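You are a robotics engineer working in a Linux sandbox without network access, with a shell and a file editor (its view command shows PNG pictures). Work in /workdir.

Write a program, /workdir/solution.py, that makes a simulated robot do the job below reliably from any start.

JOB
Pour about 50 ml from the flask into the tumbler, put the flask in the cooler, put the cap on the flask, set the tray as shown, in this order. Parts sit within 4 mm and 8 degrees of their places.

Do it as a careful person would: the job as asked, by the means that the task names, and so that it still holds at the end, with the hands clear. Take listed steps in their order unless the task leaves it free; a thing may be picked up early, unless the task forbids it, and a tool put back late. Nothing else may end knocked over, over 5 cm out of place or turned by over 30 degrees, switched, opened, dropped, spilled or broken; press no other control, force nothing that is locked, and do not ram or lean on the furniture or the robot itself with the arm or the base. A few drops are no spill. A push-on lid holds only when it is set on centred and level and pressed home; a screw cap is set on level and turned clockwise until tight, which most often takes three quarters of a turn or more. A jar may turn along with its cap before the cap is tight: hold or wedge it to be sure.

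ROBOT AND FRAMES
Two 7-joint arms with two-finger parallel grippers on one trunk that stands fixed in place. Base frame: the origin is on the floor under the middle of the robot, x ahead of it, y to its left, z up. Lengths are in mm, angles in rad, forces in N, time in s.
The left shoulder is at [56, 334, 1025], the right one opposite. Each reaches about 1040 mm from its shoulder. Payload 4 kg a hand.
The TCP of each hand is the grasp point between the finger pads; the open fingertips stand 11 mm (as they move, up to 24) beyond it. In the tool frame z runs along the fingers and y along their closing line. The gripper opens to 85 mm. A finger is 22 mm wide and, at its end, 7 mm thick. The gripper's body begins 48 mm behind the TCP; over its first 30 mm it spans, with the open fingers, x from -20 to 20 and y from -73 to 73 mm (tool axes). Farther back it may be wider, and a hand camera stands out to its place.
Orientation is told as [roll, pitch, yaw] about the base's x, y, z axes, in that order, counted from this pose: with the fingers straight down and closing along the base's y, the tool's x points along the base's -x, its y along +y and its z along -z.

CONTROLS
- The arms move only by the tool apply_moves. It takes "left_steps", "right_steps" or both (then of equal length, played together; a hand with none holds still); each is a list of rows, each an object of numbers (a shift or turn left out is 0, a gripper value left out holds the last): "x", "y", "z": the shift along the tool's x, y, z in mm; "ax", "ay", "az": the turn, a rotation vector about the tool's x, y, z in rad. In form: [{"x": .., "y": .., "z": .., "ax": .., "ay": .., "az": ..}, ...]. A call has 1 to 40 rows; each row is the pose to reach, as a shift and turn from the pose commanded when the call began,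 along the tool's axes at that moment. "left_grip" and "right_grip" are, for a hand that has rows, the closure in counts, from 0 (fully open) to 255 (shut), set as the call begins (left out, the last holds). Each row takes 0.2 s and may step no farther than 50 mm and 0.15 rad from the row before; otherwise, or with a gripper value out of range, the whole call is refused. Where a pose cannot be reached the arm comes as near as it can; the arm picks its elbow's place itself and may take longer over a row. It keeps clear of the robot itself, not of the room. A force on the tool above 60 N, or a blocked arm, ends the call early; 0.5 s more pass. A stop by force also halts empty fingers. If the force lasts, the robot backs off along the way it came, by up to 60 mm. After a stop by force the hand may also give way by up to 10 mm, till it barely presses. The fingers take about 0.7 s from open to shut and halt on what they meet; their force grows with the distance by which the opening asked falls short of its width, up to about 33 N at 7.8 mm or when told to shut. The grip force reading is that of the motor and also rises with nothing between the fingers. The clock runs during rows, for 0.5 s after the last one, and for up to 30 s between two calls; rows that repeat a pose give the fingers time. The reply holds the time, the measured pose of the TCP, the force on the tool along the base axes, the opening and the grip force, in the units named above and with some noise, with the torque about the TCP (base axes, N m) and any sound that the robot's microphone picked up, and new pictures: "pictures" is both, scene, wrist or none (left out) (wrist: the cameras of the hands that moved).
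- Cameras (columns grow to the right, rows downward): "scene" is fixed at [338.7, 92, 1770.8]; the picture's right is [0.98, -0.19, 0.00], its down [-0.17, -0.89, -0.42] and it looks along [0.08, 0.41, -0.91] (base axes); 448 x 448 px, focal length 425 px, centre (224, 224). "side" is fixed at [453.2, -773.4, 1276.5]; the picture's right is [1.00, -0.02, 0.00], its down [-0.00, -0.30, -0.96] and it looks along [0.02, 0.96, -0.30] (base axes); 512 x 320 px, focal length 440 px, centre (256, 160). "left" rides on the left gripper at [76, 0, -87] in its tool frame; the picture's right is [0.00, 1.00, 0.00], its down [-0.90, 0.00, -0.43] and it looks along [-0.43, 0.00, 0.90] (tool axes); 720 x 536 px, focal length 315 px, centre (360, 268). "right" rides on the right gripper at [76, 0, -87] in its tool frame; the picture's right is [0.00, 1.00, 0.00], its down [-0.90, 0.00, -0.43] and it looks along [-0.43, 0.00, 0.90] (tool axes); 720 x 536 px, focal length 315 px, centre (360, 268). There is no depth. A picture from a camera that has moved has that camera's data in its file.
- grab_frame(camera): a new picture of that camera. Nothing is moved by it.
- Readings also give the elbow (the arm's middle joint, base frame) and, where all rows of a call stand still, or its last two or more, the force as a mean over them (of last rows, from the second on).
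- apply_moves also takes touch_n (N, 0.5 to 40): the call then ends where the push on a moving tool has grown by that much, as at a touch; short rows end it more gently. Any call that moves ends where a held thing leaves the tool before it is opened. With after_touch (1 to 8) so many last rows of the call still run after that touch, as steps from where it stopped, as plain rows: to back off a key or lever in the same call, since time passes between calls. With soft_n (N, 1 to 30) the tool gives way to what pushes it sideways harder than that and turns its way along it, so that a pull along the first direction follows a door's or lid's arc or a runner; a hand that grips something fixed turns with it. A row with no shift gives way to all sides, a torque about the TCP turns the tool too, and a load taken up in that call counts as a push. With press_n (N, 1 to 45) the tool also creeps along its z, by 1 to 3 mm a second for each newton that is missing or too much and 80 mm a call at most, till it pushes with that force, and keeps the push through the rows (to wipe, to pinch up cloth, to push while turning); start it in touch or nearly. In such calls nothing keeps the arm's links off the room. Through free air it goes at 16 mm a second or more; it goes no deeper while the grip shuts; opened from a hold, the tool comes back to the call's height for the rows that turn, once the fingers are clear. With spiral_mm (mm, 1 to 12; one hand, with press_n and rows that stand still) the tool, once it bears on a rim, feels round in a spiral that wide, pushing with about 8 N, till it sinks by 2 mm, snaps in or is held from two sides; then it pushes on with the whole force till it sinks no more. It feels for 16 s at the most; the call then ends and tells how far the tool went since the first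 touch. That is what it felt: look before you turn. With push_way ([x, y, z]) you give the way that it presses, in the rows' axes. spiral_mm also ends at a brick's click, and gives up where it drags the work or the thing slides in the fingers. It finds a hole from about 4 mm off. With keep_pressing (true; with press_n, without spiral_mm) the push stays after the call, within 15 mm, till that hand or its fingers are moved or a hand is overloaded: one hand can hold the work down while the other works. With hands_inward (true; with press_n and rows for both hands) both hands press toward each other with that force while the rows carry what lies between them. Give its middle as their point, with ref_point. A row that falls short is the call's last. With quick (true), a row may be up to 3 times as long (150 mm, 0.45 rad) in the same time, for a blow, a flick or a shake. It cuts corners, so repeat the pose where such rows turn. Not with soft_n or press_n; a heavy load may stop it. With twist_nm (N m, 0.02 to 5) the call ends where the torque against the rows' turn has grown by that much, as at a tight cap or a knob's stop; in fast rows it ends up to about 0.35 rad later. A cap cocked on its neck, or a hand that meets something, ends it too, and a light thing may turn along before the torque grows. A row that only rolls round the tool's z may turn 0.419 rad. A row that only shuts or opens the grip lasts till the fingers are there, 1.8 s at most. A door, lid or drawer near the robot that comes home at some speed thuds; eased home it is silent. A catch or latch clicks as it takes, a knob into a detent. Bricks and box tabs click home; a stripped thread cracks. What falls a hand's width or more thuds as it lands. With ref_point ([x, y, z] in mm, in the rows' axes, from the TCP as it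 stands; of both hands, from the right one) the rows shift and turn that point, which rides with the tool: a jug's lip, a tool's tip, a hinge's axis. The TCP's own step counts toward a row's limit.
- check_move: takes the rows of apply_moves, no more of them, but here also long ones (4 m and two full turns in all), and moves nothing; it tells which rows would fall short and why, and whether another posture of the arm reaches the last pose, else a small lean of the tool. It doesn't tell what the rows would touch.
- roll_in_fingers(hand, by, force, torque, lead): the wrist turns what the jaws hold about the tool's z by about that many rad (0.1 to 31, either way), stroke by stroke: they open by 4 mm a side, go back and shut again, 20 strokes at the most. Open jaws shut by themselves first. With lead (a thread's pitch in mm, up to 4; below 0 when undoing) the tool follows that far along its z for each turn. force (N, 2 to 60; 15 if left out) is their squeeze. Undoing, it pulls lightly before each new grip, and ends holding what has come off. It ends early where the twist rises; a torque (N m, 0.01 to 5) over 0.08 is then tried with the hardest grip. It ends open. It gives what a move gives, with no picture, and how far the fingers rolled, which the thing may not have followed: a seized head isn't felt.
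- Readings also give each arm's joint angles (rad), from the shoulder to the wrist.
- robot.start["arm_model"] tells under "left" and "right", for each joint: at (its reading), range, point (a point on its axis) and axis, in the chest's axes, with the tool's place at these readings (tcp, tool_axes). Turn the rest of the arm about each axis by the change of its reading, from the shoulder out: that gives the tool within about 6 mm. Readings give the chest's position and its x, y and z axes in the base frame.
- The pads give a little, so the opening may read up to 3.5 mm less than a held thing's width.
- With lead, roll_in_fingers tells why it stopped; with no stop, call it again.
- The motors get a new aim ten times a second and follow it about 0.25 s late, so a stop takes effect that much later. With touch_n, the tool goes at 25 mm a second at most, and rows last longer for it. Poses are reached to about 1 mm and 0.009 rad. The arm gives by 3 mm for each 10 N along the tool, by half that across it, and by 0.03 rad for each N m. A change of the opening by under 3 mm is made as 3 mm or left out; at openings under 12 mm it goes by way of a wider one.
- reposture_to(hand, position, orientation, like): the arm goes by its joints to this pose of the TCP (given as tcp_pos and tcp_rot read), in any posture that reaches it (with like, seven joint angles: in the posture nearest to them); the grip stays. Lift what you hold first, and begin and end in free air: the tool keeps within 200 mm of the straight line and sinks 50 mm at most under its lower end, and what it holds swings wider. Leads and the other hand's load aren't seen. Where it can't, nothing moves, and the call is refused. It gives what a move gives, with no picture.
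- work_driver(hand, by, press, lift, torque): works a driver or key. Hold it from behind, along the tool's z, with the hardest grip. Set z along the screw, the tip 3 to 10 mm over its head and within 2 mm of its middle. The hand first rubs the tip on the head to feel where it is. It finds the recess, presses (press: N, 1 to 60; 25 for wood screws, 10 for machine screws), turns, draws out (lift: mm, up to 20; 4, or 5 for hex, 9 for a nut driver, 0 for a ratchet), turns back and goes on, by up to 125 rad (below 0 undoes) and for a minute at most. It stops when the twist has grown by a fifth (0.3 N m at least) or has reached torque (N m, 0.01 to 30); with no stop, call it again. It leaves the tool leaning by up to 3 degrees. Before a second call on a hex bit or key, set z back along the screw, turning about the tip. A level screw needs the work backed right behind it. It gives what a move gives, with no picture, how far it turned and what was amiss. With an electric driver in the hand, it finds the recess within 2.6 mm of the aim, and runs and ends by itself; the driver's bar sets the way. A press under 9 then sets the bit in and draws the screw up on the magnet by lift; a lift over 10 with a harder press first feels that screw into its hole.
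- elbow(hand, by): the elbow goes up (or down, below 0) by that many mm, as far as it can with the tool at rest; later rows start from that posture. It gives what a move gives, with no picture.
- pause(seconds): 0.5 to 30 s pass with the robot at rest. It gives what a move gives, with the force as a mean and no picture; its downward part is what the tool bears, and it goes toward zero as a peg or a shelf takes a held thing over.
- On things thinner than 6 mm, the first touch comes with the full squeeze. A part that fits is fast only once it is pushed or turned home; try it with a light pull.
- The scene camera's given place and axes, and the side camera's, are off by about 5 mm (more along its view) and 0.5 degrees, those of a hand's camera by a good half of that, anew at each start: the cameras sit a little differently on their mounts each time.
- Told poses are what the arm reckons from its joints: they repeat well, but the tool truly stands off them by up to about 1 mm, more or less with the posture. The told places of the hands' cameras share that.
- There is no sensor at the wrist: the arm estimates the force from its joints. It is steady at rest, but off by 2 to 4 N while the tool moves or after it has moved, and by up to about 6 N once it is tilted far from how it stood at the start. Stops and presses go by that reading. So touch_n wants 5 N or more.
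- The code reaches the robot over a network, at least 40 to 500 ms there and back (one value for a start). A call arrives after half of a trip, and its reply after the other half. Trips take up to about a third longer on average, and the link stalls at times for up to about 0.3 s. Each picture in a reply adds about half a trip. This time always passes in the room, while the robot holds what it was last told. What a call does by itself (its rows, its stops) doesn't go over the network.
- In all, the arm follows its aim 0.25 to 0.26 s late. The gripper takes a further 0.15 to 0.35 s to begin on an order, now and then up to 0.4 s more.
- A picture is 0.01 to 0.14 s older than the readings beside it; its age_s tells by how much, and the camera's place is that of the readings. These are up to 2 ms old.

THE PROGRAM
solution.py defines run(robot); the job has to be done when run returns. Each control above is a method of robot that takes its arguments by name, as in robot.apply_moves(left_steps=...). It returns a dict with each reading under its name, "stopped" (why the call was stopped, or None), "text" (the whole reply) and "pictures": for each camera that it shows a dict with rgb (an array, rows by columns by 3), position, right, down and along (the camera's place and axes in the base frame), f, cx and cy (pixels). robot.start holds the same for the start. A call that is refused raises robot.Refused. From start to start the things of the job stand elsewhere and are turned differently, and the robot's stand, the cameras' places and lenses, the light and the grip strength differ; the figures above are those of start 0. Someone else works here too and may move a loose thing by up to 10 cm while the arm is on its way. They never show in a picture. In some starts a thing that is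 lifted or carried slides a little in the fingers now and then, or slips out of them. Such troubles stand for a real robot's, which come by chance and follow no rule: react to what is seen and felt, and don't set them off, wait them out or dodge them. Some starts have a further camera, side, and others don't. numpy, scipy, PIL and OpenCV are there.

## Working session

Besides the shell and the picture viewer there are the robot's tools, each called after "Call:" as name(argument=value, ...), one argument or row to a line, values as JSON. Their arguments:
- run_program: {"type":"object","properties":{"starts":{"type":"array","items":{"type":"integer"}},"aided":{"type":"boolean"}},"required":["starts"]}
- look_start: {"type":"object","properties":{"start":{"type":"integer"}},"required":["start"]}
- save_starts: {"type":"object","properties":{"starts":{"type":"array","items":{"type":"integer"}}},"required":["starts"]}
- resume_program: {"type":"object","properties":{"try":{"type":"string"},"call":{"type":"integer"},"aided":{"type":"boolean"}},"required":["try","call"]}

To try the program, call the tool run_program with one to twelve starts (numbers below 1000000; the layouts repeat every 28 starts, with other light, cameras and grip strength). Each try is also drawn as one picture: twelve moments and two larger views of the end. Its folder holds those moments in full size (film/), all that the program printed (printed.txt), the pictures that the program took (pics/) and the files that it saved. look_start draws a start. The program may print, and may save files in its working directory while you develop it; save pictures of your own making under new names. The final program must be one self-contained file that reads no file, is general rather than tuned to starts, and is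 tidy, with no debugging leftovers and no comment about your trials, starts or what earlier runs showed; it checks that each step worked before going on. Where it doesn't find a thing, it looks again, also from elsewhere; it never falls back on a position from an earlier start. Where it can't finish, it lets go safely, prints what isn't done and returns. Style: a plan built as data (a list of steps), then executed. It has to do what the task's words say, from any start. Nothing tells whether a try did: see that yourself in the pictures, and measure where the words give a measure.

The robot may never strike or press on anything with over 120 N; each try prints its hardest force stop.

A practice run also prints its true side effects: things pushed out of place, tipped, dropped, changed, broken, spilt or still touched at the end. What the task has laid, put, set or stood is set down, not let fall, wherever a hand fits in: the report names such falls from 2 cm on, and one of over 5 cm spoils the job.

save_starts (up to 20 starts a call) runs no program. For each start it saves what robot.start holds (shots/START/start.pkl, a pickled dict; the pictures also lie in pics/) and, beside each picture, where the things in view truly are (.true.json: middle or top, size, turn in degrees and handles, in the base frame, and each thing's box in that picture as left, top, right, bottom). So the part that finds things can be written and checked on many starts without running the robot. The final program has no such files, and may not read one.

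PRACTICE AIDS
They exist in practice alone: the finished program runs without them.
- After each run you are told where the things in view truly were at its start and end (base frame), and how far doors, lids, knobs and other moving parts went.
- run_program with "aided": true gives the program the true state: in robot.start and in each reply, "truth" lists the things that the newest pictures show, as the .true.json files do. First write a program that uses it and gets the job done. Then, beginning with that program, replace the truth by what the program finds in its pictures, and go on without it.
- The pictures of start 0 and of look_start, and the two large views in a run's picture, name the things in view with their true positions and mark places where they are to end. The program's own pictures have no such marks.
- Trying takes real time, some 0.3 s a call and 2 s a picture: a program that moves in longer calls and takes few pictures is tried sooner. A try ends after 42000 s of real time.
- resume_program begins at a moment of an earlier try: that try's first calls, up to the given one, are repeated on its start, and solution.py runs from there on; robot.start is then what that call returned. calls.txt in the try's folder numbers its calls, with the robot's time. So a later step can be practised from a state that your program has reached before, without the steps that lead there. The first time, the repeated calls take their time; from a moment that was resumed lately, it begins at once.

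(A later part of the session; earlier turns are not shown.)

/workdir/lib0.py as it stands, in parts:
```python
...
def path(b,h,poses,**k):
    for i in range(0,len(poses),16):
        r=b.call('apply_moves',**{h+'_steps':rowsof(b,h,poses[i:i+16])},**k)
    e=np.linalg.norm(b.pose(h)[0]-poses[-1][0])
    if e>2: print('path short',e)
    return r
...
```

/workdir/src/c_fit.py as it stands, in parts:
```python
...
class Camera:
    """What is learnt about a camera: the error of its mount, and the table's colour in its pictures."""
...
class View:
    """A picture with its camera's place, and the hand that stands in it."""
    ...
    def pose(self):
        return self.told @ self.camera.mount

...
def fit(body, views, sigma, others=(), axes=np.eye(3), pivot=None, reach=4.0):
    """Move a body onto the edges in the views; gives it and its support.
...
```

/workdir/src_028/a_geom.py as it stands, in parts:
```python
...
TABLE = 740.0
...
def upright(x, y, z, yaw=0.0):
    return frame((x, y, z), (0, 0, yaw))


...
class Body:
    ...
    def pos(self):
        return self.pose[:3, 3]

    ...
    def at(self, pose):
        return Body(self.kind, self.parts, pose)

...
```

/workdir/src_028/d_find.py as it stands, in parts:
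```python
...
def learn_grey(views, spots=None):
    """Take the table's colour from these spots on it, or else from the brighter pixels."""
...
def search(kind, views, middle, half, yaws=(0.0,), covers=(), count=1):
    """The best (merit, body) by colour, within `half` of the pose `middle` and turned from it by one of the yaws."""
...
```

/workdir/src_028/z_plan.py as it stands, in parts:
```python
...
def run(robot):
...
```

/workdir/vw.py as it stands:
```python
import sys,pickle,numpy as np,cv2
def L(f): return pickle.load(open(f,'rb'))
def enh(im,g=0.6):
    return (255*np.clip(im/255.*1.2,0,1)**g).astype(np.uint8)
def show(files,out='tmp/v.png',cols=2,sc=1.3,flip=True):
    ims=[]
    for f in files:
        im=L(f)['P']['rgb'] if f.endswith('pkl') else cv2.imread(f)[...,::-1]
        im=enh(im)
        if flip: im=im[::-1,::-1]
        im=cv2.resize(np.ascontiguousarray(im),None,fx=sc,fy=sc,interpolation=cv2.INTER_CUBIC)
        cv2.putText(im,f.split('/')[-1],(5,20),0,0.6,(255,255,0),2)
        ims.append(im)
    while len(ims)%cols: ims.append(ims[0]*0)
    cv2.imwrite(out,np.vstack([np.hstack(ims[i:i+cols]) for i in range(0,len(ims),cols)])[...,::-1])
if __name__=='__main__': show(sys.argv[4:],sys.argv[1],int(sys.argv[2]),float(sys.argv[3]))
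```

```bash
cd /workdir && cat src/d_find.py && cat src/b_shapes.py && cat dev.py off.py
```

```text
# ---------------------------------------------------------------- finding things by their colours

CELL = 2.0
# The range of each tone, counted from the table's.
COLOURS = {"grey": ((-0.55, 0.28), (-0.05, 0.05), (-0.07, 0.06)),
           "white": ((0.3, 2.0), (-0.04, 0.1), (-0.12, 0.08)),
           "bamboo": ((-0.5, 0.8), (0.13, 0.33), (0.16, 0.48)),
           "brown": ((-1.1, 0.1), (0.17, 0.58), (-0.06, 0.22)),
           "wood": ((-1.9, 0.15), (0.2, 0.65), (-0.1, 0.75)),
           "red": ((-1.5, -0.15), (0.22, 3.0), (-0.06, 0.45)),
           "wine": ((-4.0, -0.45), (0.03, 3.0), (-0.07, 0.25)),
           "blue": ((-4.0, 0.3), (-4.0, 0.05), (-3.0, -0.22)),
           "mint": ((-0.2, 0.9), (-0.22, -0.06), (-0.1, 0.08)),
           "yellow": ((-1.3, 0.8), (0.12, 0.5), (0.5, 5.0))}
# Wood is told from the tray's shadows by its red less that share of its yellow.
SHEARS = {"wood": 0.35}
SOFTNESS = np.array([0.15, 0.04, 0.05], np.float32)


def patch(inner, outer, half=(0, 0), at=(0, 0)):
    """Level points that lie between two distances from a point or from a rectangle's rim."""
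    step = 1.0 if max(half) < 50 else CELL
    x, y = np.meshgrid(*(np.arange(-h - max(outer, 0), h + max(outer, 0) + 0.1, step) for h in half))
    distance = Prism(0, 1, half=half).outside(np.dstack([x, y, 0 * x]))
    return np.dstack([x, y])[(distance >= inner) & (distance <= outer)] + at


# What tells each kind: (colour, weight, height, where).
SIGNS = {
    "tray": [("bamboo", 1, 12, patch(-90, -3, (145, 90))), ("bamboo", -1, 12, patch(6, 26, (145, 90)))],
    "table": [("grey", 1, 0, patch(-30, -4, (460, 225))), ("grey", -1, 0, patch(2, 12, (460, 225)))],
    "leaflet": [("white", 0.5, 8, patch(-9, 0, (208, 4), (0, 6))), ("white", -0.5, 0, patch(-9, 0, (208, 4), (0, -8))),
                ("white", 0.5, 60, np.vstack([patch(-9, 0, (4, 20), (x, 30)) for x in (-204, 204)])),
                ("white", -0.5, 60, np.vstack([patch(-9, 0, (4, 20), (x, 30)) for x in (-218, 218)]))],
    "block": [("bamboo", 1, 32, patch(-40, -2, (38, 85))), ("bamboo", -0.7, 32, patch(12, 22, (38, 85))),
              ("brown", 0.5, 170, patch(-9, 0, (6, 38), (-18, 0)))],
    "saucer": [("brown", 1, 14, patch(0, 27)), ("brown", -1, 14, patch(33, 38))],
    "lid": [("brown", 1, 11, patch(0, 27)), ("brown", -1, 11, patch(33, 38))],
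    "cup": [("blue", 1, 60, patch(23, 26)), ("blue", -0.7, 68, patch(30, 35))],
    "tumbler": [("red", 1.6, 61, patch(26, 27)), ("red", -1, 61, patch(32, 36))],
    "pot": [("mint", 1.2, 35, patch(26, 28)), ("mint", -0.7, 36, patch(32, 36))],
    "picks": [("white", 1.4, 38, patch(11.5, 13)), ("white", -0.7, 39, patch(17, 21)),
              ("white", -0.7, 50, patch(0, 6))],
    "cap": [("white", 1, 16, patch(0, 17)), ("white", -1, 16, patch(22, 27))],
    "juice": [("wine", 1, 0, patch(0, 22)), ("wine", -0.7, 0, patch(32, 38)), ("grey", -0.4, 0, patch(0, 22)),
              ("grey", 0.4, 0, patch(38, 46))],
    "handle": [("brown", 1.2, 170, patch(-9, 0, (6, 38))), ("brown", -1, 170, patch(10, 16, (6, 38)))],
    "stirrer": [("yellow", 1.2, 100, patch(0, 4.5)), ("yellow", -1, 100, patch(9, 13))],
}


def learn_grey(views, spots=None):
    """Take the table's colour from these spots on it, or else from the brighter pixels."""
    for camera in {view.camera for view in views}:
        tones = []
        for view in (view for view in views if view.camera is camera):
            free = view.uncovered(())
            if spots is None:
                low, high = np.percentile(view.tones[..., 0], (60, 85))
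                tones.append(view.tones[(view.tones[..., 0] > low) & (view.tones[..., 0] < high) & (free > 0)])
            else:
                pixels = view.project(spots)[None]
                tones.append(view.sample(view.tones, pixels)[view.sample(free, pixels) > 0.9])
        camera.grey = np.median(np.vstack(tones), axis=0)


def likeness(view, colour):
    low, high = np.array(COLOURS[colour], np.float32).T
    tones = view.tones - view.camera.grey
    tones[..., 1] -= SHEARS.get(colour, 0) * tones[..., 2]
    return np.clip(0.5 + np.minimum(tones - low, high - tones) / SOFTNESS, 0, 1).prod(-1)


def search(kind, views, middle, half, yaws=(0.0,), covers=(), count=1):
    """The best (merit, body) by colour, within `half` of the pose `middle` and turned from it by one of the yaws."""
    rim = int(max(np.linalg.norm(sign[3], axis=1).max() for sign in SIGNS[kind]) / CELL) + 2
    x, y = np.meshgrid(*(np.arange(-int(h / CELL) - rim, int(h / CELL) + rim + 1) * CELL for h in half))
    free = [view.uncovered(covers) for view in views]
    alike = {colour: [likeness(view, colour) * mask for view, mask in zip(views, free)]
             for colour in {sign[0] for sign in SIGNS[kind]}}
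    layers = {}
    for colour, height in {(sign[0], sign[2]) for sign in SIGNS[kind]}:
        pixels = [view.project(apply(middle, np.dstack([x, y, 0 * x + height]))) for view in views]
        layers[colour, height] = [sum(view.sample(image, where) for view, image, where in zip(views, images, pixels))
                                  for images in (alike[colour], free)]
    merit = np.zeros((len(yaws), *x.shape), np.float32)
    for i, yaw in enumerate(yaws):
        for colour, weight, height, points in SIGNS[kind]:
            cells = np.rint(points @ upright(0, 0, 0, yaw)[:2, :2].T / CELL).astype(int) + rim
            kernel = np.zeros((2 * rim + 1,) * 2, np.float32)
            np.add.at(kernel, (cells[:, 1], cells[:, 0]), 1 / len(cells))
            hits, seen = (cv2.filter2D(layer, -1, kernel) for layer in layers[colour, height])
            merit[i] += weight * hits / (seen + 0.2)
    inner = np.s_[rim:-rim, rim:-rim]
    best, turn, x, y = merit.max(0)[inner], merit.argmax(0)[inner], x[inner], y[inner]
    taken = np.zeros(best.shape, np.uint8)
    for body in covers:
        cells = (unapply(middle, apply(body.pose, body.skin(20.0)))[:, :2] - (x[0, 0], y[0, 0])) / CELL
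        cv2.fillConvexPoly(taken, cv2.convexHull(cells.astype(np.int32)), 1)
    best[cv2.dilate(taken, np.ones((9, 9))) > 0] = -9
    out = []
    for _ in range(count):
        at = np.unravel_index(best.argmax(), best.shape)
        out.append((float(best[at]), make(kind, middle @ upright(x[at], y[at], 0, yaws[turn[at]]))))
        best[np.hypot(x - x[at], y - y[at]) < rim * CELL * 0.7] = -9
    return out


def best_views(body, views, others, count=4):
    """The views that show most of a body."""
    def shown(view):
        points = body.lines(view.eye, [*others, view.hand] if view.hand else others)[:, :3]
        return view.shows(view.project(points)).sum() / np.linalg.norm(view.eye - body.pos)
    return sorted(views, key=shown, reverse=True)[:count]


def candidates(kind, views, middle, half, others):
    """(merit by colour, support by edges, body) for the likeliest places of a thing that stands on `middle`'s plane."""
    turns = np.arange({"block": 48, "handle": 24}.get(kind, 1)) * np.pi / 24
    if kind == "juice":
        found = [(merit, body.at(body.pose @ upright(0, 0, 0, yaw))) for level in (40, 52, 64, 76)
                 for merit, body in search(kind, views, raised(middle, level), half, turns, others, 2)
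                 for yaw in (0, 0.52, 1.05)]
    else:
        found = search(kind, views, middle, half, turns, others, 5)
    sigma = (5, 5, 6 if kind == "juice" else 0, 0, 0, {"juice": 0.15, "block": 0.05, "handle": 0.05}.get(kind, 0))
    out = []
    for merit, body in found:
        if merit > 0.25:
            chosen = best_views(body, views, others)
            body, backing = fit(body, chosen, sigma, others, reach=7.0)
            rival = {"saucer": "lid", "lid": "saucer"}.get(kind)
            if not rival or fit(make(rival, body.pose), chosen, sigma, others)[1] < backing:
                out.append((merit, backing, body))
    return sorted(out, key=lambda choice: -choice[0] - 2 * choice[1])


# ---------------------------------------------------------------- finding a thing that has fallen

HUES = {"stirrer": "yellow", "handle": "wood", "saucer": "wood", "lid": "wood", "cap": "white", "picks": "white",
        "pot": "mint"}
VOXEL = 2.5
SPACE = np.array([320.0, 320.0, 200.0])


def telling(view, colour, others):
    """1 for the pixels in which that colour would tell of a thing; the leaflet is white itself."""
    return view.uncovered(other for other in others if other.kind == "leaflet" and colour == "white")


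def carve(colour, views, corner, table, others):
    """For each voxel over the table in the space from that corner, how well the views agree that it has the colour."""
    points = corner + np.moveaxis(np.indices((SPACE / VOXEL).astype(int)), 0, -1) * VOXEL
    hits, seen = [], []
    for view in views:
        free, pixels = telling(view, colour, others), view.project(points.reshape(len(points), -1, 3))
        hits.append(view.sample(likeness(view, colour) * free, pixels).reshape(points.shape[:3]))
        seen.append(view.sample(free, pixels).reshape(points.shape[:3]))
    likely, volume = (sum(hits) > 1.2) & (table.distance(points[:, :, :1]) < 20), np.zeros(points.shape[:3])
    weight = np.full(likely.sum(), 0.5)
    for view, hit, shown in zip(views, hits, seen):
        open_to = ~np.any([other.hides(points[likely], view.eye, 1.5) for other in others], axis=0)
        volume[likely] += open_to * hit[likely]
        weight += open_to * shown[likely]
    volume[likely] = (volume[likely] / weight) ** 3
    return np.pad(volume[1:-1, 1:-1, 1:-1], 1)


def fillings(kind, volume, corner, count):
    """The distinct poses in which the thing best fills the volume, found by climbing from random ones."""
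    rng = np.random.default_rng(0)
    body = make(kind, np.eye(4))
    cloud = rng.uniform(body.skin().min(0) - 8, body.skin().max(0) + 8, (4000, 3))
    depth = body.distance(cloud)
    inner, outer = cloud[depth < -0.5][:60], cloud[(depth > 4) & (depth < 8)][:60]
    middle = inner.mean(0)
    probes = np.vstack([inner, outer]) - middle
    weights = np.r_[[1 / len(inner)] * len(inner), [-0.6 / len(outer)] * len(outer)]

    def merit(places, turns):
        cells = np.rint((places[:, None] + probes @ turns.transpose(0, 2, 1) - corner) / VOXEL).astype(int)
        return volume[tuple(np.clip(cells, 0, np.array(volume.shape) - 1).T)].T @ weights

    cells = rng.choice(volume.size, 30000, p=(volume.ravel() + 1e-12) / (volume + 1e-12).sum())
    turns = Rotation.random(len(cells), rng).as_matrix()
    places = corner + np.transpose(np.unravel_index(cells, volume.shape)) * VOXEL
    places -= (turns @ (rng.choice(inner, len(cells)) - middle)[..., None])[..., 0]
    best = np.argsort(-merit(places, turns))[:400]
    places, turns, merits = places[best], turns[best], merit(places[best], turns[best])
    for spread in np.geomspace(8, 0.7, 300):
        new_places = places + rng.normal(0, spread / 2, places.shape)
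        new_turns = Rotation.from_rotvec(rng.normal(0, spread / 40, places.shape)).as_matrix() @ turns
        new_merits = merit(new_places, new_turns)
        up = new_merits > merits
        places[up], turns[up], merits[up] = new_places[up], new_turns[up], new_merits[up]
    out = []
    for i in np.argsort(-merits):
        pose = frame(places[i], turns[i]) @ frame(-middle)
        if len(out) < count and merits[i] > 0.05 and all(gap(pose, other) > 10 for other in out):
            out.append(pose)
    return out


def colour_share(body, views, others):
    """How much of what shows of the thing has its colour."""
    points = apply(body.pose, body.parts[0].skin(5.0) if body.kind in ("handle", "picks") else body.skin(5.0))
    points += 0.15 * (points.mean(0) - points)
    hits, seen = 0.0, 10.0
    for view in views:
        pixels = view.project(points[~np.any([other.hides(points, view.eye, 1.5) for other in others], axis=0)])[None]
        if pixels.size:
            free = telling(view, HUES[body.kind], others)
            hits += view.sample(likeness(view, HUES[body.kind]) * free, pixels).sum()
            seen += view.sample(free, pixels).sum()
    return hits / seen


def unrest(body, others):
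    """By how many mm the thing floats, is sunk in the table, or has its middle outside of what it rests on."""
    points = apply(body.pose, body.skin(5.0))
    room = np.min([points[:, 2] - TABLE] + [np.maximum(other.distance(points), 0) for other in others], axis=0)
    resting = cv2.convexHull(points[room < room.min() + 3, :2].astype(np.float32))
    outside = -cv2.pointPolygonTest(resting, tuple(points[:, :2].mean(0)), True)
    return max(0.0, abs(room.min()) - 1.5) + max(0.0, outside - 3) / 3


def guesses(kind, views, spot, table, others):
    """Poses in which a fallen thing may lie: by the space that its colour fills, and level on the table or the tray."""
    corner = np.array([*(spot[:2] - SPACE[:2] / 2), TABLE - VOXEL])
    volume = carve(HUES[kind], views, corner, table, others)
    if kind == "handle":
        bars = [fit(make("bar", pose), views, (4, 4, 4, 0.15, 0.15, 0.15), others, reach=6.0)[0]
                for pose in fillings("bar", volume, corner, 4)]
        poses = [bar.pose @ upright(0, 0, 0, roll) @ frame(rot=(np.pi / 2, 0, 0)) @ frame((0, 0, -165))
                 for bar in bars for roll in np.arange(0, 2 * np.pi, 0.04)]
        poses = [pose for pose in poses if pose[2, 3] > TABLE - 15]
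        poses.sort(key=lambda pose: -support([Trace(view, make(kind, pose), others, 3) for view in views]))
        return poses[:8]
    poses = fillings(kind, volume, corner, 8)
    planes = [upright(*spot[:2], TABLE + height) for height in (0, 8, 16)]
    level = [body.pose for plane in planes
             for _, body in search(kind, views, plane, SPACE[:2] / 2, covers=others[1:], count=2)]
    level += [upright(*apply(pose, (0, 0, 8))[:2], TABLE + height) for pose in poses[:2] for height in (0, 8)]
    return poses + level + [pose @ frame((0, 0, 16), (np.pi, 0, 0)) for pose in level if kind in ("cap", "saucer")]


def fallen(kind, views, spot, table, others):
    """(merit, body) for the likeliest way in which the thing rests near the spot."""
    def tried(pose, tilt=0.1):
        body = make(kind, pose)
        for reach in (7.0, 3.0):
            body, backing = fit(body, views, (4, 4, 4, tilt, tilt, 0.1), others, pivot=body.middle, reach=reach)
        doubt = 0.02 * min(unrest(body, others), 10) + 0.5 * tilt
        return backing + 0.4 * colour_share(body, views, others) - doubt, body

    merit, body = max(map(tried, guesses(kind, views, spot, table, others)), key=first, default=(0.0, None))
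    if body is None:
        return merit, body
    choices = [(merit, body), tried(turned(body.pose, body.pose[:3, 0] * np.pi, body.middle))]
    choices += [tried(upright(*body.pos, yaw_of(body.pose)) @ frame(rot=(side, 0, 0)), 0.0)
                for _, body in choices for side in (0, np.pi) if abs(tilt_of(body.pose) - side) < 0.12]
    # A hollow face shows all the lines of a flat one and more, so their number counts too.
    lines = [1 + sum(len(Trace(view, body, others, 1)) for view in views) for _, body in choices]
    return choices[np.argmax([merit for merit, _ in choices] + 0.3 * np.log(lines))]


# ---------------------------------------------------------------- the things and the hand

FLOOR = 8.0
SEATS = {"near saucer": (-98.0, -41.0), "far saucer": (-98.0, 41.0), "pot": (100.0, -40.0),
         "picks": (115.0, 48.0), "cooler": (52.0, 40.0), "near tube": (-37.0, -24.0),
         "far tube": (-37.0, 24.0), "handle": (0.0, 0.0)}
LEG = 68.0


def tray_parts():
    parts = [Prism(0, FLOOR, half=(145, 90), edges=""),
             Prism(FLOOR, 17, half=(145, 90), wall=5, edges="tIF"),
             Prism(FLOOR, 40, half=(31, 31), wall=3, at=SEATS["cooler"], edges="t"),
             Prism(FLOOR, 20, 17.7, wall=3.4, at=SEATS["picks"], edges="TIFB")]
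    parts += [Prism(FLOOR, 13, 34.4, wall=4.5, at=SEATS[seat], edges="TIFB")
              for seat in ("near saucer", "far saucer", "pot")]
    parts += [Prism(FLOOR, 36, 8.85, wall=4.95, at=SEATS[seat], edges="tisb") for seat in ("near tube", "far tube")]
    parts += [Prism(FLOOR, 26, 9.95, wall=4.5, at=(0, y), edges="ti") for y in (-LEG, LEG)]
    return parts


def rod(a, b, r=0.0, **shape):
    """A prism from a to b, which differ in y and z only."""
    a, b = np.array(a, float), np.array(b, float)
    return Prism(0, np.linalg.norm(b - a), r, at=a[:2], lift=a[2],
                 rot=(np.arctan2(a[1] - b[1], b[2] - a[2]), 0, 0), **shape)


def handle_parts():
    parts = [rod((0, -42, 165), (0, 42, 165), 10.3)]
    for side in (1, -1):
        bend = [(0, side * (44 + 24 * np.cos(a)), 141 + 24 * np.sin(a)) for a in np.linspace(0, np.pi / 2, 5)]
        parts.append(Prism(0, 141, 4.7, at=(0, side * LEG), edges="sb"))
        parts += [rod(a, b, 4.7, edges="s") for a, b in zip(bend, bend[1:])]
    return parts


SHAPES = {
    "tray": tray_parts(),
    "neighbours": [Prism(0, 50, half=(150, 300), at=(-650, 0)), Prism(0, 140, half=(150, 300), at=(640, 0)),
                   Prism(0, 280, half=(150, 120), at=(640, 180)), Prism(0, 900, half=(800, 50), at=(0, 305))],
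    "unexplored": [Prism(0, 185, half=(700, 400)), Prism(0, 280, half=(700, 150), at=(0, 340))]
    + [Prism(0, 280, half=(150, 150), at=(x, 200)) for x in (-610, 610)],
    "table": [Prism(-20, 0, 30, half=(430, 195), edges="t")],
    "leaflet": [rod((0, 0.5, 0.5), (0, 134, 264.5), half=(210, 0.5)),
                Prism(0, 240, half=(208, 32), at=(0, 160), edges=""),
                Prism(0, 120, half=(208, 32), at=(0, 96), edges="")],
    "flask": [Prism(0, 90, 9, half=(16, 16), edges="", clear=True), Prism(90, 116, 27, 14, edges="", clear=True),
              Prism(116, 138, 14, edges="", clear=True), Prism(115, 116, 13.9, edges="d", clear=True, seen=(0, 0.25)),
              Prism(87, 88, 9, half=(16, 16), edges="t", clear=True, seen=(0, 0.25))],
    "juice": [Prism(-1, 0, 7.5, half=(16, 16), edges="d", clear=True)],
    "saucer": [Prism(0, 12, 28.7, edges="bs"), Prism(12, 15.6, 28.7, wall=3.3, edges="tI")],
    "cup": [Prism(0, 57.1, 22.7, 27, edges=""), Prism(57.1, 67.7, 27, wall=2.1, edges="tib")],
    "tumbler": [Prism(0, 57, 22.6, 26.2, edges="", clear=True),
                Prism(57.3, 65.6, 26.5, wall=0.3, edges="tb", clear=True),
                Prism(65.6, 68.3, 26.7, wall=1.7, edges="ti", clear=True)],
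    "pot": [Prism(0, 36, 28.5, wall=3.1, edges="tisb")],
    "lid": [Prism(0, 6.5, 25, edges=""), Prism(6.5, 11.4, 28.6), Prism(11.4, 19, 5.8, edges="s"),
            Prism(19, 30, 8.6, edges="ts")],
    "picks": [Prism(1.2, 39.4, 13.5, wall=2.5, edges="tisb"), Prism(0, 36, 11.5, edges=""), Prism(36, 58, 8, edges="")],
    "cap": [Prism(0, 16.5, 18.4, wall=2.7, edges="tbsf"), Prism(14, 16.5, 18.4, edges="")],
    "stirrer": [Prism(0, 88, 3.25, edges="sb"), Prism(88, 106.4, 6.1)],
    "handle": handle_parts(),
    "bar": [Prism(-42, 42, 10.3)],
    "block": [Prism(0, 32, half=(38, 85))],
}
FLASK_RIMS = [Prism(0, 90.5, 12.5, half=(12.5, 12.5)), Prism(0, 118.5, 14), Prism(0, 138.3, 14)]


def make(kind, pose):
    return Body(kind, SHAPES[kind], pose)


def filled_flask(pose, level):
    """The glass hardly shows: the flask is known by its neck from above, and else by the top of its juice."""
    juice = Prism(level - 1, level, 7.5, half=(16, 16), edges="d", clear=True, seen=(0.25, 4))
    return Body("flask", SHAPES["flask"] + [juice], pose)


def fingertip(opening):
    """How far the fingertips stand beyond the TCP."""
    return 11 + 57 * (np.sqrt(1 - (opening / 114 - 0.1045) ** 2) - 0.767)


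@functools.cache
def hand_parts(opening):
    """The gripper as its own camera sees it, in the tool frame."""
    tip, y = fingertip(opening), opening / 2
    parts = [Prism(-100, -47, half=(9, 22), edges=""), Prism(-100, -68, half=(15, 42), edges="")]
    for side in (1, -1):
        parts += [Prism(tip - 37.5, tip, half=(11, 3.5), at=(0, side * (y + 3.5))),
                  Prism(tip - 38, tip - 6, half=(9, 3.5), at=(0, side * (y + 10.5)), edges=""),
                  Prism(tip - 51, tip - 36, half=(14, 14), at=(0, side * (y + 16)), edges=""),
                  rod((0, side * (y + 24), tip - 44), (0, side * (54 + y * 0.27), -70 - y * 0.45),
                      half=(14, 7), edges=""),
                  rod((0, side * (y + 7), tip - 40), (0, side * 13, -84), half=(19.5, 7), edges="")]
    return parts


@functools.cache
def hand_skin(opening):
    """Points on the gripper, its camera and the wrist, in the tool frame."""
    gripper = [part.skin(7.0) for part in hand_parts(opening)]
    rear = [Prism(-119, -82, half=(14, 19), at=(-41, 0)), Prism(-113, -81, half=(17, 13), at=(84, 0)),
            Prism(-125, -105, half=(17, 6), at=(52, 0)), Prism(-166, -138, half=(22, 46), at=(58, 0)),
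            Prism(-230, -100, 39), Prism(-355, -230, 50)]
    return np.vstack(gripper + [part.skin(14.0) for part in rear])
import glob,pickle,os
exec(''.join(open(f).read() for f in sorted(glob.glob('/workdir/src/*.py'))),globals())
from vw import L,enh
def loadview(f,mounts):
    d=L(f); st=d['st']; P=d['P']
    h=min(('left','right'),key=lambda h:np.linalg.norm(np.array(st[h+'_tcp_pos'])-P['position']))
    v=View(P,mounts[h],Body('hand',hand_parts(st[h+'_grip_width']),tool_pose(st,h))); v.name=f; v.side=h; v.truth=d.get('truth')
    return v
def overlay(v,bodies,others=(),sc=2,crop=None,match=None,flip=False):
    im=cv2.resize(enh(v.rgb),None,fx=sc,fy=sc,interpolation=cv2.INTER_CUBIC); allp=[]
    for b in bodies:
        if b.kind=='hand': px=v.project(b.lines(v.eye)[:,:3]); w=np.ones(len(px))
        else:
            t=Trace(v,b,[o for o in others if o is not b],3); px=t.pixels
            if not len(t): continue
            o,w=t.match(1.5); w=w*(np.abs(o)<1)
        allp.append(px)
        for p,k in zip(px,w):
            if np.abs(p).max()<5000: cv2.circle(im,tuple(np.round(((p+.5)*sc-.5)*16).astype(int).tolist()),14,(0,255,0) if k>.5 else (255,0,255),-1,cv2.LINE_AA,4)
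    if crop:
        p=np.vstack(allp or [np.array([[360,280.]])]); c=((p.min(0)+p.max(0))/2*sc).astype(int); im=cv2.getRectSubPix(im,(crop,crop) if np.isscalar(crop) else crop,tuple(map(float,c)))
    return im[::-1,::-1].copy() if flip else im
def grid(ims,cols,out='tmp/v.png'):
    h=max(i.shape[0] for i in ims); w=max(i.shape[1] for i in ims)
    ims=[np.pad(i,((0,h-i.shape[0]+2),(0,w-i.shape[1]+2),(0,0))) for i in ims]
    while len(ims)%cols: ims.append(ims[0]*0)
    cv2.imwrite(out,np.vstack([np.hstack(ims[i:i+cols]) for i in range(0,len(ims),cols)])[...,::-1])
np.set_printoptions(precision=2,suppress=True,linewidth=160)
import copy
class Sub(Body):
    def __init__(s,body,i,code):
        p=copy.copy(body.parts[i]); p.edges=code; s.kind=body.kind; s.parts=[p]; s.pose=body.pose; s.full=body
    def hides(s,p,e,m): return s.full.hides(p,e,m)
def dimcols(t,sub):
    """columns: dx,dy,dr(bottom),dz,dr(top) in the part's frame"""
    part=sub.parts[0]; T=sub.pose@part.pose; p=unapply(T,t.points); push=t.push@T[:3,:3]
    q=np.maximum(np.abs(p[:,:2])-part.half+.0,0)*np.sign(p[:,:2])
    if part.r==0 or (part.wall and part.wall>part.r and part.edges in 'iIfF'):
        a=np.abs(p[:,:2])-part.half; q=(a>=a.max(1,keepdims=True))*np.sign(p[:,:2])
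    n=unit(q); u=(p[:,2]-part.z0)/(part.z1-part.z0); r=(push[:,:2]*n).sum(1)
    return push[:,0],push[:,1],r,push[:,2],u
def survey(run):
    d=L(f'runs/{run}/data.pkl'); mounts={h:Camera() for h in('left','right')}; V=[]; T={}
    for e in d:
        for t in e.get('truth') or []:
            p=t.get('centre',t.get('top'))
            if p is not None and not any(k[0]==t['name'] and np.linalg.norm(np.subtract(k[1],p))<5 for k in T): T[(t['name'],tuple(p))]=t
        if e['name']=='scene': S=View(e['P'],Camera()); continue
        h=e['side']; v=View(e['P'],mounts[h],Body('hand',hand_parts(e['st'][h+'_grip_width']),tool_pose(e['st'],h))); v.name=e['name']; v.side=h; V.append(v)
    return S,V,list(T.values()),mounts
NAMES={'bamboo drinks tray':'tray','flask':'flask','tumbler':'tumbler','cap':'cap','smoked plum pot':'pot','wooden pot lid':'lid','toothpick pot':'picks','blue tea cup':'cup','wooden saucer':'saucer','drink stirrer':'stirrer','carrying handle':'handle','drilled block':'block'}
def truebodies(T):
    out=[]
    for t in T:
        k=NAMES.get(t['name'])
        if k: out.append(make(k,upright(*t['centre'][:2],745 if k in('stirrer','handle') else 740,np.radians(t['yaw']+(90 if k=='block' else 0)))))
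    return out
def calibrated(r):
    S,V,T,m=survey(r); mm,tp,told=L('tmp/cal.pkl')[r]
    for h in m: m[h].mount[:]=mm[h]
    for v,t in zip(V,told): v.told=t
    B=[b for b in truebodies(T) if b.kind!='tray']+[make('tray',tp)]
    for t in T:
        if t['name']=='leaflet' and abs(unapply(tp,t['centre'])[0])<300: B.append(make('leaflet',upright(*t['centre'][:2],740,np.radians(t['yaw']))@upright(0,-96,0))); break
    return S,V,B,make('tray',tp)
RUNS=sorted(os.path.basename(os.path.dirname(f)) for f in glob.glob('/workdir/runs/*/data.pkl'))
from dev import *
import json,sys
from lg import Dbg
_e=Dbg('024_start228').views; NOM={e['side']:inverse(e['hand'])@e['told'] for e in _e[30:]}
def pics(run,opening=85):
    C={h:Camera() for h in NOM}; V={}
    for f in sorted(glob.glob(f'runs/{run}/pics/*.png')):
        n,h=os.path.basename(f)[:-4].split('_')
        if h in C and int(n):
            j=json.load(open(f[:-4]+'.json')); v=View(dict(rgb=cv2.imread(f)[...,::-1].copy(),**j),C[h])
            v.hand=Body('hand',hand_parts(opening),v.told@inverse(NOM[h])); V[int(n)]=v
    return V
def calib(V,tray,n=10):
    views=list(V.values())[:n]
    learn_grey(views, apply(tray.pose, [(side * x, y, 0) for side in (1, -1) for x in range(180, 401, 20) for y in range(-120, 101, 20)]))
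    return calibrate(tray,views)
if __name__=='__main__':
    V=pics('023_start228'); print(list(V))
    tray,s=calib(V,make('tray',upright(665,-54,740,np.radians(-80)))); print(s)
    others=[tray]+[b for b in Dbg('024_start228').view(48).things if b.kind!='tray' and np.linalg.norm(b.pos-(600,100,750))>85]
    K=[k for k in V if 200<k<240]; print(K)
    views=[V[k] for k in (K[-8],K[-6],*K[-4:])]
    m,b=fallen('saucer',views,np.array([600,100,758.]),others); print(m,b.middle,np.degrees(tilt_of(b.pose)))
    for p in (b.pose,turned(b.pose,b.pose[:3,0]*np.pi,b.middle)):
        c=make('saucer',p)
        for reach in (7.,3.): c,s=fit(c,views,(4,4,4,.1,.1,.1),others,pivot=c.middle,reach=reach)
        print(round(s,3),c.middle,np.degrees(tilt_of(c.pose)),colour_share(c,views,others),unrest(c,others),sum(len(Trace(v,c,others,3)) for v in views))
```

```bash
cd /workdir && cat src/c_fit.py | sed -n 1,242p; ls runs | tail -50; cat runs/030_start248/printed.txt | head -30; ls runs/030_start248 runs/030_start248/pics | head -40
```

```text
# ---------------------------------------------------------------- fitting shapes to pictures

CLOUD = np.vstack([np.zeros(6), np.random.default_rng(0).uniform(-1, 1, (1500, 6))])


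def tool_pose(reading, hand):
    rot = Rotation.from_euler("xyz", reading[hand + "_tcp_rot"]).as_matrix() @ np.diag([-1.0, 1.0, -1.0])
    return frame(reading[hand + "_tcp_pos"], rot)


class Camera:
    """What is learnt about a camera: the error of its mount, and the table's colour in its pictures."""

    def __init__(self):
        self.mount, self.grey = np.eye(4), None


class View:
    """A picture with its camera's place, and the hand that stands in it."""

    def __init__(self, picture, camera, hand=None):
        self.rgb = np.asarray(picture["rgb"])
        self.smooth = cv2.GaussianBlur(np.sqrt(self.rgb.astype(np.float32) / 255), (0, 0), 0.7)
        axes = np.array([picture[k] for k in ("right", "down", "along")], float).T
        self.told = frame(picture["position"], Rotation.from_matrix(axes).as_matrix())
        self.camera, self.hand = camera, hand
        self.f, self.centre = picture["f"], np.array([picture["cx"], picture["cy"]]) - 0.5

    def tones(self):
        """Lightness, red less green and green less blue, all as logarithms."""
        r, g, b = np.moveaxis(2 * np.log(self.smooth + 0.02), -1, 0)
        return np.dstack([(r + g + b) / 3, r - g, g - b])

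    @property
    def pose(self):
        return self.told @ self.camera.mount

    @property
    def eye(self):
        return self.pose[:3, 3]

    def project(self, points):
        p = unapply(self.pose, points)
        return self.centre + self.f * p[..., :2] / np.maximum(p[..., 2:], 1e-3)

    def shows(self, pixels, border=3):
        return ((pixels > border) & (pixels < np.array(self.rgb.shape[1::-1]) - 1 - border)).all(-1)

    def uncovered(self, bodies):
        """1 for the pixels that neither the hand nor these bodies cover."""
        mask = np.ones(self.rgb.shape[:2], np.uint8)
        for body in list(bodies) + ([self.hand] if self.hand else []):
            for part in body.parts:
                points = apply(body.pose, part.skin(20.0))
                pixels = self.project(points[unapply(self.pose, points)[:, 2] > 15])
                if len(pixels) > 2 and not part.clear:
                    cv2.fillConvexPoly(mask, cv2.convexHull(pixels.astype(np.int32)), 0)
        return np.pad(cv2.erode(mask, np.ones((5, 5)))[1:-1, 1:-1], 1).astype(np.float32)

    def sample(self, image, pixels):
        pixels = pixels.astype(np.float32)
        return cv2.remap(image, pixels[..., 0], pixels[..., 1], cv2.INTER_LINEAR, borderMode=cv2.BORDER_REPLICATE)


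class Trace:
    """A body's lines in one view, with the strength of the picture's edges across them."""

    STEP = 0.5

    def __init__(self, view, body, others, reach):
        rows = body.lines(view.eye, list(others) + ([view.hand] if view.hand else []))
        rows = rows[view.shows(view.project(rows[:, :3]))]
        self.view, self.points = view, rows[:, :3]
        self.pixels = view.project(self.points)
        along = unit(view.project(self.points + rows[:, 3:6] * 0.1) - self.pixels)
        self.normal = along[:, ::-1] * (1, -1)
        self.bright = np.sign(((view.project(self.points + rows[:, 6:] * 0.1) - self.pixels) * self.normal).sum(1))
        camera = view.pose
        p = unapply(camera, self.points)
        slope = np.c_[self.normal, -(self.normal * p[:, :2]).sum(1) / p[:, 2]] * view.f / p[:, 2:]
        self.push = slope @ camera[:3, :3].T
        self.scale = view.f / p[:, 2]
        count = int(np.ceil(reach / self.STEP)) + 2
        self.offsets = np.arange(-count, count + 1) * self.STEP
        self.strength = np.zeros((len(rows), len(self.offsets)))
        if len(rows):
            line = self.pixels[:, None] + self.offsets[:, None] * self.normal[:, None]
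            profile = sum(view.sample(view.smooth, line + along[:, None] * k) for k in (-1, 0, 1)) / 3
            change = np.gradient(profile, self.STEP, axis=1)
            light = change.mean(-1)
            strength = np.sqrt(light ** 2 + 4 * change.var(-1))
            self.strength = np.where(self.bright[:, None] * light < 0, 0, strength)

    def __len__(self):
        return len(self.points)

    def jacobian(self, pivot):
        """Pixels across each line for a shift of the body and for a turn about the pivot."""
        return np.c_[self.push, np.cross(self.points - pivot, self.push)]

    def match(self, spread):
        """Offset and weight of the likeliest edge across each point."""
        s = self.strength
        peak = (s[:, 1:-1] >= s[:, :-2]) & (s[:, 1:-1] > s[:, 2:])
        merit = peak * np.minimum(s[:, 1:-1], 0.04) * np.exp(-0.5 * (self.offsets[1:-1] / spread) ** 2)
        best = merit.argmax(1) + 1
        a, b, c = (s[np.arange(len(s)), best + k] for k in (-1, 0, 1))
        offset = self.offsets[best] + self.STEP * np.clip(0.5 * (a - c) / (a - 2 * b + c - 1e-9), -1, 1)
        return offset, (merit.max(1) > 0) * np.clip((b - 0.004) / 0.012, 0, 1)


def solve_step(jacobian, offset, weight, sigma, so_far, spread):
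    """A robust least-squares step, with each value drawn back to 0 as by its sigma."""
    prior = 1 / np.maximum(sigma, 1e-7) ** 2
    step = np.zeros(len(sigma))
    for _ in range(4):
        w = weight / (1 + ((offset - jacobian @ step) / (0.5 * spread)) ** 2) ** 2
        normal = (jacobian.T * w) @ jacobian + np.diag(prior)
        step = np.linalg.solve(normal, jacobian.T @ (w * offset) - prior * so_far)
    return step, normal


def support(traces):
    """The share of the traced points that have an edge close by."""
    found = 0.0
    for trace in traces:
        offset, weight = trace.match(1.5)
        found += (weight * np.exp(-0.5 * (offset / 0.9) ** 2)).sum()
    return found / (sum(map(len, traces)) + 8)


def sharpness(body, views, others):
    """How strong the edges on a body's lines are in the mean, from 0 to 1."""
    strength = np.vstack([Trace(view, body, others, 1).strength[:, 2:-2] for view in views]).max(1)
    return np.minimum(strength / 0.06, 1).sum() / (len(strength) + 8)


def fit(body, views, sigma, others=(), axes=np.eye(3), pivot=None, reach=4.0):
    """Move a body onto the edges in the views; gives it and its support.

    sigma tells how far it may shift along and turn about the axes (through the pivot).
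    """
    pivot = body.pos if pivot is None else pivot
    sigma, total = np.array(sigma, float), np.zeros(6)
    free = sigma > 0
    basis = np.kron(np.eye(2), axes)[:, free]
    start = body.pose
    scales = [view.f / np.linalg.norm(view.eye - body.pos) for view in views]
    for spread in (None, 2.0, 1.5, 1.0, 1.0, 0.8):
        traces = [Trace(view, body, others, 1.5 * reach * scale if spread is None else 4)
                  for view, scale in zip(views, scales)]
        traces = [trace for trace in traces if len(trace) > 3]
        if not traces:
            return body, 0.0
        jacobians = [trace.jacobian(pivot + axes @ total[:3]) @ basis for trace in traces]
        if spread is None:
            total[free] = best_guess(traces, jacobians, sigma[free], reach)
        else:
            offset, weight = np.hstack([trace.match(spread) for trace in traces])
            total[free] += solve_step(np.vstack(jacobians), offset, weight, sigma[free], total[free], spread)[0]
        body = body.at(shifted(turned(start, axes @ total[3:], pivot), axes @ total[:3]))
    return body, support([Trace(trace.view, body, others, 3) for trace in traces])


def best_guess(traces, jacobians, sigma, reach):
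    """The step, out of a cloud of steps, that puts the lines on the strongest edges."""
    lever = np.sqrt((np.vstack(jacobians) ** 2).mean(0)) / np.mean([trace.scale.mean() for trace in traces])
    span = np.minimum(2 * sigma, reach / np.maximum(1.5 * lever, 1e-6))
    steps = CLOUD[:, :len(sigma)] * span
    merit = -0.01 * ((steps / sigma) ** 2).sum(1) * sum(map(len, traces))
    for trace, jacobian in zip(traces, jacobians):
        s = np.clip(trace.strength / 0.03, 0, 1)
        s = cv2.GaussianBlur(s.astype(np.float32), (0, 1), 1.5)
        every = max(1, len(trace) // 150)
        index = np.clip(np.rint((steps @ jacobian[::every].T - trace.offsets[0]) / trace.STEP), 0, s.shape[1] - 1)
        merit += every * s[np.arange(0, len(s), every), index.astype(int)].sum(1)
    return steps[merit.argmax()]


def track(body, view, axes, pinch, taken, doubt):
    """The held body as the picture bears it out best: as it was taken, slid between the pads, or swung about a bar."""
    steady, slid = doubt * np.array([0.6, 0.4, 0.3, 0.006, 0.012, 0.006]), (1.5, 0.5, 4, 0.012, 0.05, 0.012)
    guesses = [(taken, steady, 2.0 * doubt, 0.0), (body.pose, slid, 9.0, 0.12),
               (shifted(body.pose, -10 * axes[:, 2]), slid, 9.0, 0.27)]
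    if body.kind == "handle":
        guesses += [(turned(body.pose, axes[:, 0] * swing, pinch), (1, 0.5, 1, 0.012, 0.02, 0.008), 3.0, 0.07)
                    for swing in np.arange(-7, 8) * 0.03]
    choices = [(0.3, body)]
    for start, sigma, reach, handicap in guesses:
        found, backing = fit(body.at(start), [view], sigma, (), axes, pinch, reach)
        choices.append((backing - handicap, found))
    return max(choices, key=first)[1]


def track_flask(flask, view, axes, pinch):
    """The held flask, moved between the pads if its faint rims then lie clearly better on the picture's edges."""
    rims = [apply(flask.pose, rim.ring(rim.z1)) for rim in FLASK_RIMS]
    points = np.vstack(rims)
    tx, ty = np.vstack([unit(np.roll(pixels, 1, 0) - np.roll(pixels, -1, 0)) for pixels in map(view.project, rims)]).T
    grey = cv2.GaussianBlur(view.smooth.mean(-1), (0, 0), 1.0)
    slopes = [cv2.Sobel(grey, cv2.CV_32F, dx, 1 - dx, scale=1 / 8) for dx in (1, 0)]
    shifts = np.mgrid[-6:6.1:0.4, -0.6:0.7:0.4, -14:4.3:0.7].reshape(3, -1).T
    choices = []
    for tilt in np.arange(-14, 15) * 0.01:
        turn = turned(np.eye(4), axes[:, 1] * tilt, pinch)
        pixels = view.project(apply(turn, points) + (shifts @ axes.T)[:, None])
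        dx, dy = (view.sample(slope, pixels) for slope in slopes)
        merit = np.clip((np.abs(dx * ty - dy * tx) - np.abs(dx * tx + dy * ty)) / 0.006, 0, 1).mean(1)
        merit -= 0.006 * np.abs(shifts[:, 0]) + 0.002 * np.abs(shifts[:, 2]) + 0.25 * abs(tilt)
        choices.append((merit.max(), shifted(turn @ flask.pose, axes @ shifts[merit.argmax()])))
        if tilt == 0:
            choices.append((merit[np.abs(shifts).max(1) < 2.2].max() + 0.06, flask.pose))
    return flask.at(max(choices, key=first)[1])


def calibrate(tray, views):
    """Fit the tray and the mounts of the cameras together; gives the tray and its support."""
    cameras = list(dict.fromkeys(view.camera for view in views))
    sigma = np.r_[4, 4, 0.01, 0.001, 0.001, 0.03, [3, 3, 3, 0.006, 0.006, 0.006] * len(cameras),
                  [0.3, 0.3, 0.3, 0.0005, 0.0005, 0.0005] * len(views)]
    total = np.zeros(len(sigma))
    for spread in (7, 6, 5, 4, 3, 2, 1.5, 1, 1):
        jacobians, matches = [], []
        for i, view in enumerate(views):
            trace = Trace(view, tray, (), 2 * spread)
            jacobian = np.zeros((len(trace), len(sigma) // 6, 6))
            own = 1 + cameras.index(view.camera)
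            jacobian[:, 0] = trace.jacobian(tray.pos)
            jacobian[:, own] = -trace.jacobian(view.eye) @ np.kron(np.eye(2), view.pose[:3, :3])
            jacobian[:, 1 + len(cameras) + i] = jacobian[:, own]
            jacobians.append(jacobian.reshape(-1, len(sigma)))
            matches.append(trace.match(spread))
        step = solve_step(np.vstack(jacobians), *np.hstack(matches), sigma, total, spread)[0]
        total += step
        steps = step.reshape(-1, 2, 3)
        tray = tray.at(shifted(turned(tray.pose, steps[0, 1], tray.pos), steps[0, 0]))
        for pose, change in zip([camera.mount for camera in cameras] + [view.told for view in views], steps[1:]):
            pose[:] = pose @ frame(*change)
    return tray, support([Trace(view, tray, (), 3) for view in views])
023_start227
023_start228
023_start229
023_start230
023_start231
023_start232
023_start233
023_start234
023_start235
024_start228
025_start0
025_start10
025_start8
026_start10
026_start8
027_start0
027_start10
027_start14
028_start236
028_start237
028_start238
028_start239
028_start240
028_start241
028_start242
028_start243
028_start244
028_start245
028_start246
028_start247
029_start229
029_start232
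029_start233
029_start234
029_start236
029_start239
029_start240
029_start241
030_start248
030_start249
030_start250
030_start251
030_start252
030_start253
030_start254
030_start255
030_start256
030_start257
030_start258
030_start259
finding the things: the hand did not arrive (out of reach); trying again
The tumbler holds about 47 ml.
far stirrer: the stirrer is not in the fingers; trying again
runs/030_start248:
calls.txt
film
film.png
pics
printed.txt
solution.py

runs/030_start248/pics:
000_left.json
000_left.png
000_right.json
000_right.png
000_scene.json
000_scene.png
000_side.json
000_side.png
007_scene.json
007_scene.png
010_left.json
010_left.png
014_left.json
014_left.png
018_left.json
018_left.png
022_right.json
022_right.png
027_right.json
027_right.png
032_right.json
032_right.png
036_right.json
036_right.png
039_right.json
039_right.png
043_right.json
043_right.png
046_right.json
046_right.png
050_right.json
```

```bash
cd /workdir && cat > st.py <<'E'
from dev import *
import json,sys
from multiprocessing import Pool
def truth(n):
    for f in glob.glob(f'shots/{n%28}/pics/*.true.json')+glob.glob(f'shots/{n%28}/*.true.json'):
        j=json.load(open(f)); j=j if isinstance(j,list) else j.get('things',j)
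        for t in j:
            if t['name']=='bamboo drinks tray': return t
def load(f):
    j=json.load(open(f[:-4]+'.json')); return dict(rgb=cv2.imread(f)[...,::-1].copy(),**j)
def one(run):
    n=int(run.split('start')[1]); t=truth(n)
    fs=[f'runs/{run}/pics/000_{c}.png' for c in('scene','left','right')]+sorted(glob.glob(f'runs/{run}/pics/0*_scene.png'))[1:2]
    out=f"{run} {np.round(t['centre'][:2])} {t['yaw']:.0f}: "
    for f in fs:
        v=View(load(f),Camera()); learn_grey([v])
        m,b=search("tray",[v],upright(520,0,TABLE),(330,700),np.arange(36)*np.pi/36)[0]
        if b.pose[:2,1]@b.pos[:2]<0: b=b.at(b.pose@upright(0,0,0,np.pi))
        c,s=fit(b,[v],(8,8,0,0,0,0.05),reach=14.)
        out+=f" | {os.path.basename(f)[4:-4]} m{m:.2f} s{s:.2f} e{np.linalg.norm(b.pos[:2]-t['centre'][:2]):.0f}/{np.linalg.norm(c.pos[:2]-t['centre'][:2]):.0f}"
    return out
if __name__=='__main__':
    runs=[os.path.basename(r) for p in('023','028','030') for r in sorted(glob.glob(f'runs/{p}_*'))]
    with Pool(4) as p:
        for o in p.imap(one,runs): print(o,flush=True)
E
nproc; ls shots/0 shots/0/pics; time python st.py
```

```text
2
shots/0:
pics
start.pkl

shots/0/pics:
000_left.json
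000_left.png
000_left.true.json
000_right.json
000_right.png
000_right.true.json
000_scene.json
000_scene.png
000_scene.true.json
000_side.json
000_side.png
000_side.true.json
023_start224 [483. 486.] -47:  | scene m0.56 s0.75 e7/8 | left m0.69 s0.68 e2/3 | right m0.58 s0.85 e5/5 | scene m0.35 s0.62 e13/8
023_start225 [ 458. -474.] -137:  | scene m0.71 s0.80 e13/12 | left m0.32 s0.32 e227/228 | right m0.71 s0.75 e3/2 | scene m0.69 s0.79 e15/12
023_start226 [421. 479.] -49:  | scene m0.31 s0.27 e89/86 | left m0.69 s0.78 e1/2 | right m0.66 s0.88 e5/5 | scene m0.46 s0.67 e13/9
023_start227 [647. -86.] -81:  | scene m0.63 s0.83 e10/11 | left m0.02 s0.05 e436/443 | right m0.63 s0.80 e5/4 | scene m0.64 s0.83 e10/11
023_start228 [665. -54.] -80:  | scene m0.73 s0.81 e7/4 | left m0.75 s0.87 e11/8 | right m0.53 s0.72 e3/2 | scene m0.72 s0.82 e7/4
023_start229 [570. -95.] -90:  | scene m0.69 s0.74 e10/8 | left m0.71 s0.77 e6/5 | right m0.68 s0.70 e10/8 | scene m0.67 s0.75 e10/8
023_start230 [670. -45.] -90:  | scene m0.71 s0.77 e10/9 | left m0.73 s0.80 e1/3 | right m0.54 s0.63 e8/8 | scene m0.71 s0.77 e10/9
023_start231 [661. -35.] -90:  | scene m0.75 s0.85 e10/11 | left m0.65 s0.78 e1/2 | right m0.51 s0.63 e6/5 | scene m0.75 s0.85 e10/11
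023_start232 [ 479. -484.] -135:  | scene m0.76 s0.81 e6/7 | left m0.55 s0.83 e7/7 | right m0.74 s0.76 e6/5 | scene m0.73 s0.80 e5/7
023_start233 [ 523. -427.] -137:  | scene m0.75 s0.80 e6/4 | left m0.64 s0.78 e3/2 | right m0.71 s0.88 e1/2 | scene m0.75 s0.80 e6/4
023_start234 [620. -45.] -90:  | scene m0.72 s0.85 e13/15 | left m0.71 s0.91 e9/6 | right m0.66 s0.75 e7/7 | scene m0.71 s0.85 e12/15
023_start235 [ 484. -480.] -134:  | scene m0.50 s0.62 e26/6 | left m0.72 s0.82 e6/2 | right m0.72 s0.71 e0/0 | scene m0.64 s0.69 e11/5
028_start236 [648. -35.] -84:  | scene m0.71 s0.84 e9/13 | left m0.70 s0.85 e7/5 | right m0.55 s0.76 e4/3 | scene m0.70 s0.85 e11/13
028_start237 [633. -30.] -93:  | scene m0.66 s0.76 e15/14 | left m0.68 s0.73 e7/7 | right m0.61 s0.78 e3/4 | scene m0.65 s0.76 e15/14
028_start238 [ 575. -158.] -89:  | scene m0.37 s0.63 e25/24 | left m0.72 s0.78 e4/3 | right m0.67 s0.84 e1/3 | scene m0.68 s0.77 e27/24
028_start239 [679. -49.] -90:  | scene m0.70 s0.80 e15/10 | left m0.72 s0.83 e7/4 | right m0.58 s0.74 e3/3 | scene m0.65 s0.80 e14/10
028_start240 [456. 473.] -46:  | scene m0.75 s0.80 e10/12 | left m0.17 s0.13 e562/562 | right m0.69 s0.81 e4/4 | scene m0.68 s0.75 e4/11
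028_start241 [610. -91.] -100:  | scene m0.49 s0.65 e12/11 | left m0.72 s0.78 e3/4 | right m0.68 s0.73 e5/5 | scene m0.56 s0.72 e11/10
028_start242 [668. -82.] -88:  | scene m0.65 s0.79 e10/10 | left m0.71 s0.80 e4/5 | right m0.54 s0.55 e7/5 | scene m0.64 s0.80 e10/10
028_start243 [ 490. -467.] -133:  | scene m0.74 s0.83 e7/7 | left m0.72 s0.74 e4/2 | right m0.68 s0.70 e6/6 | scene m0.71 s0.82 e7/7
028_start244 [631. -96.] -90:  | scene m0.66 s0.81 e9/11 | left m0.72 s0.82 e6/4 | right m0.64 s0.68 e4/3 | scene m0.62 s0.81 e9/11
028_start245 [ 622. -104.] -93:  | scene m0.68 s0.80 e6/6 | left m0.72 s0.83 e6/5 | right m0.68 s0.88 e4/2 | scene m0.67 s0.80 e6/6
028_start246 [578. -93.] -83:  | scene m0.48 s0.78 e18/14 | left m0.68 s0.87 e5/5 | right m0.68 s0.80 e6/5 | scene m0.49 s0.78 e18/14
028_start247 [ 619. -126.] -89:  | scene m0.67 s0.77 e12/11 | left m0.69 s0.87 e2/3 | right m0.66 s0.66 e1/3 | scene m0.67 s0.77 e12/11
030_start248 [ 478. -462.] -126:  | scene m0.41 s0.58 e17/16 | left m0.59 s0.85 e2/2 | right m0.71 s0.88 e2/2 | scene m0.27 s0.48 e15/16
030_start249 [610. -86.] -93:  | scene m0.70 s0.78 e14/14 | left m0.69 s0.69 e3/2 | right m0.65 s0.67 e4/5 | scene m0.70 s0.79 e14/14
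030_start250 [627. -47.] -96:  | scene m0.71 s0.81 e5/5 | left m0.69 s0.75 e9/8 | right m0.63 s0.79 e3/2 | scene m0.70 s0.81 e5/5
030_start251 [620. -95.] -90:  | scene m0.32 s0.39 e107/106 | left m0.63 s0.70 e4/1 | right m0.67 s0.87 e2/2 | scene m0.74 s0.83 e10/14
030_start252 [483. 486.] -47:  | scene m0.57 s0.34 e35/25 | left m0.72 s0.77 e5/4 | right m0.69 s0.81 e4/3 | scene m0.69 s0.79 e16/14
030_start253 [ 458. -474.] -137:  | scene m0.59 s0.80 e6/8 | left m0.65 s0.94 e0/2 | right m0.68 s0.90 e6/6 | scene m0.31 s0.48 e29/23
030_start254 [421. 479.] -49:  | scene m0.64 s0.69 e6/4 | left m0.71 s0.83 e1/2 | right m0.64 s0.66 e5/7 | scene m0.60 s0.67 e3/5
030_start255 [647. -86.] -81:  | scene m0.73 s0.83 e5/2 | left m0.08 s0.15 e790/788 | right m0.65 s0.72 e7/9 | scene m0.73 s0.83 e5/2
030_start256 [665. -54.] -80:  | scene m0.57 s0.80 e12/11 | left m0.65 s0.75 e8/7 | right m0.56 s0.85 e3/4 | scene m0.55 s0.81 e12/11
030_start257 [570. -95.] -90:  | scene m0.63 s0.74 e2/1 | left m0.72 s0.88 e8/3 | right m0.71 s0.92 e9/7 | scene m0.58 s0.74 e2/1
030_start258 [670. -45.] -90:  | scene m0.61 s0.77 e8/7 | left m0.63 s0.76 e12/8 | right m0.57 s0.53 e5/3 | scene m0.61 s0.77 e10/7
030_start259 [661. -35.] -90:  | scene m0.63 s0.82 e24/23 | left m0.00 s0.01 e433/433 | right m0.64 s0.78 e1/1 | scene m0.63 s0.83 e24/23
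real	2m18.725s
user	4m26.865s
sys	0m6.123s
```

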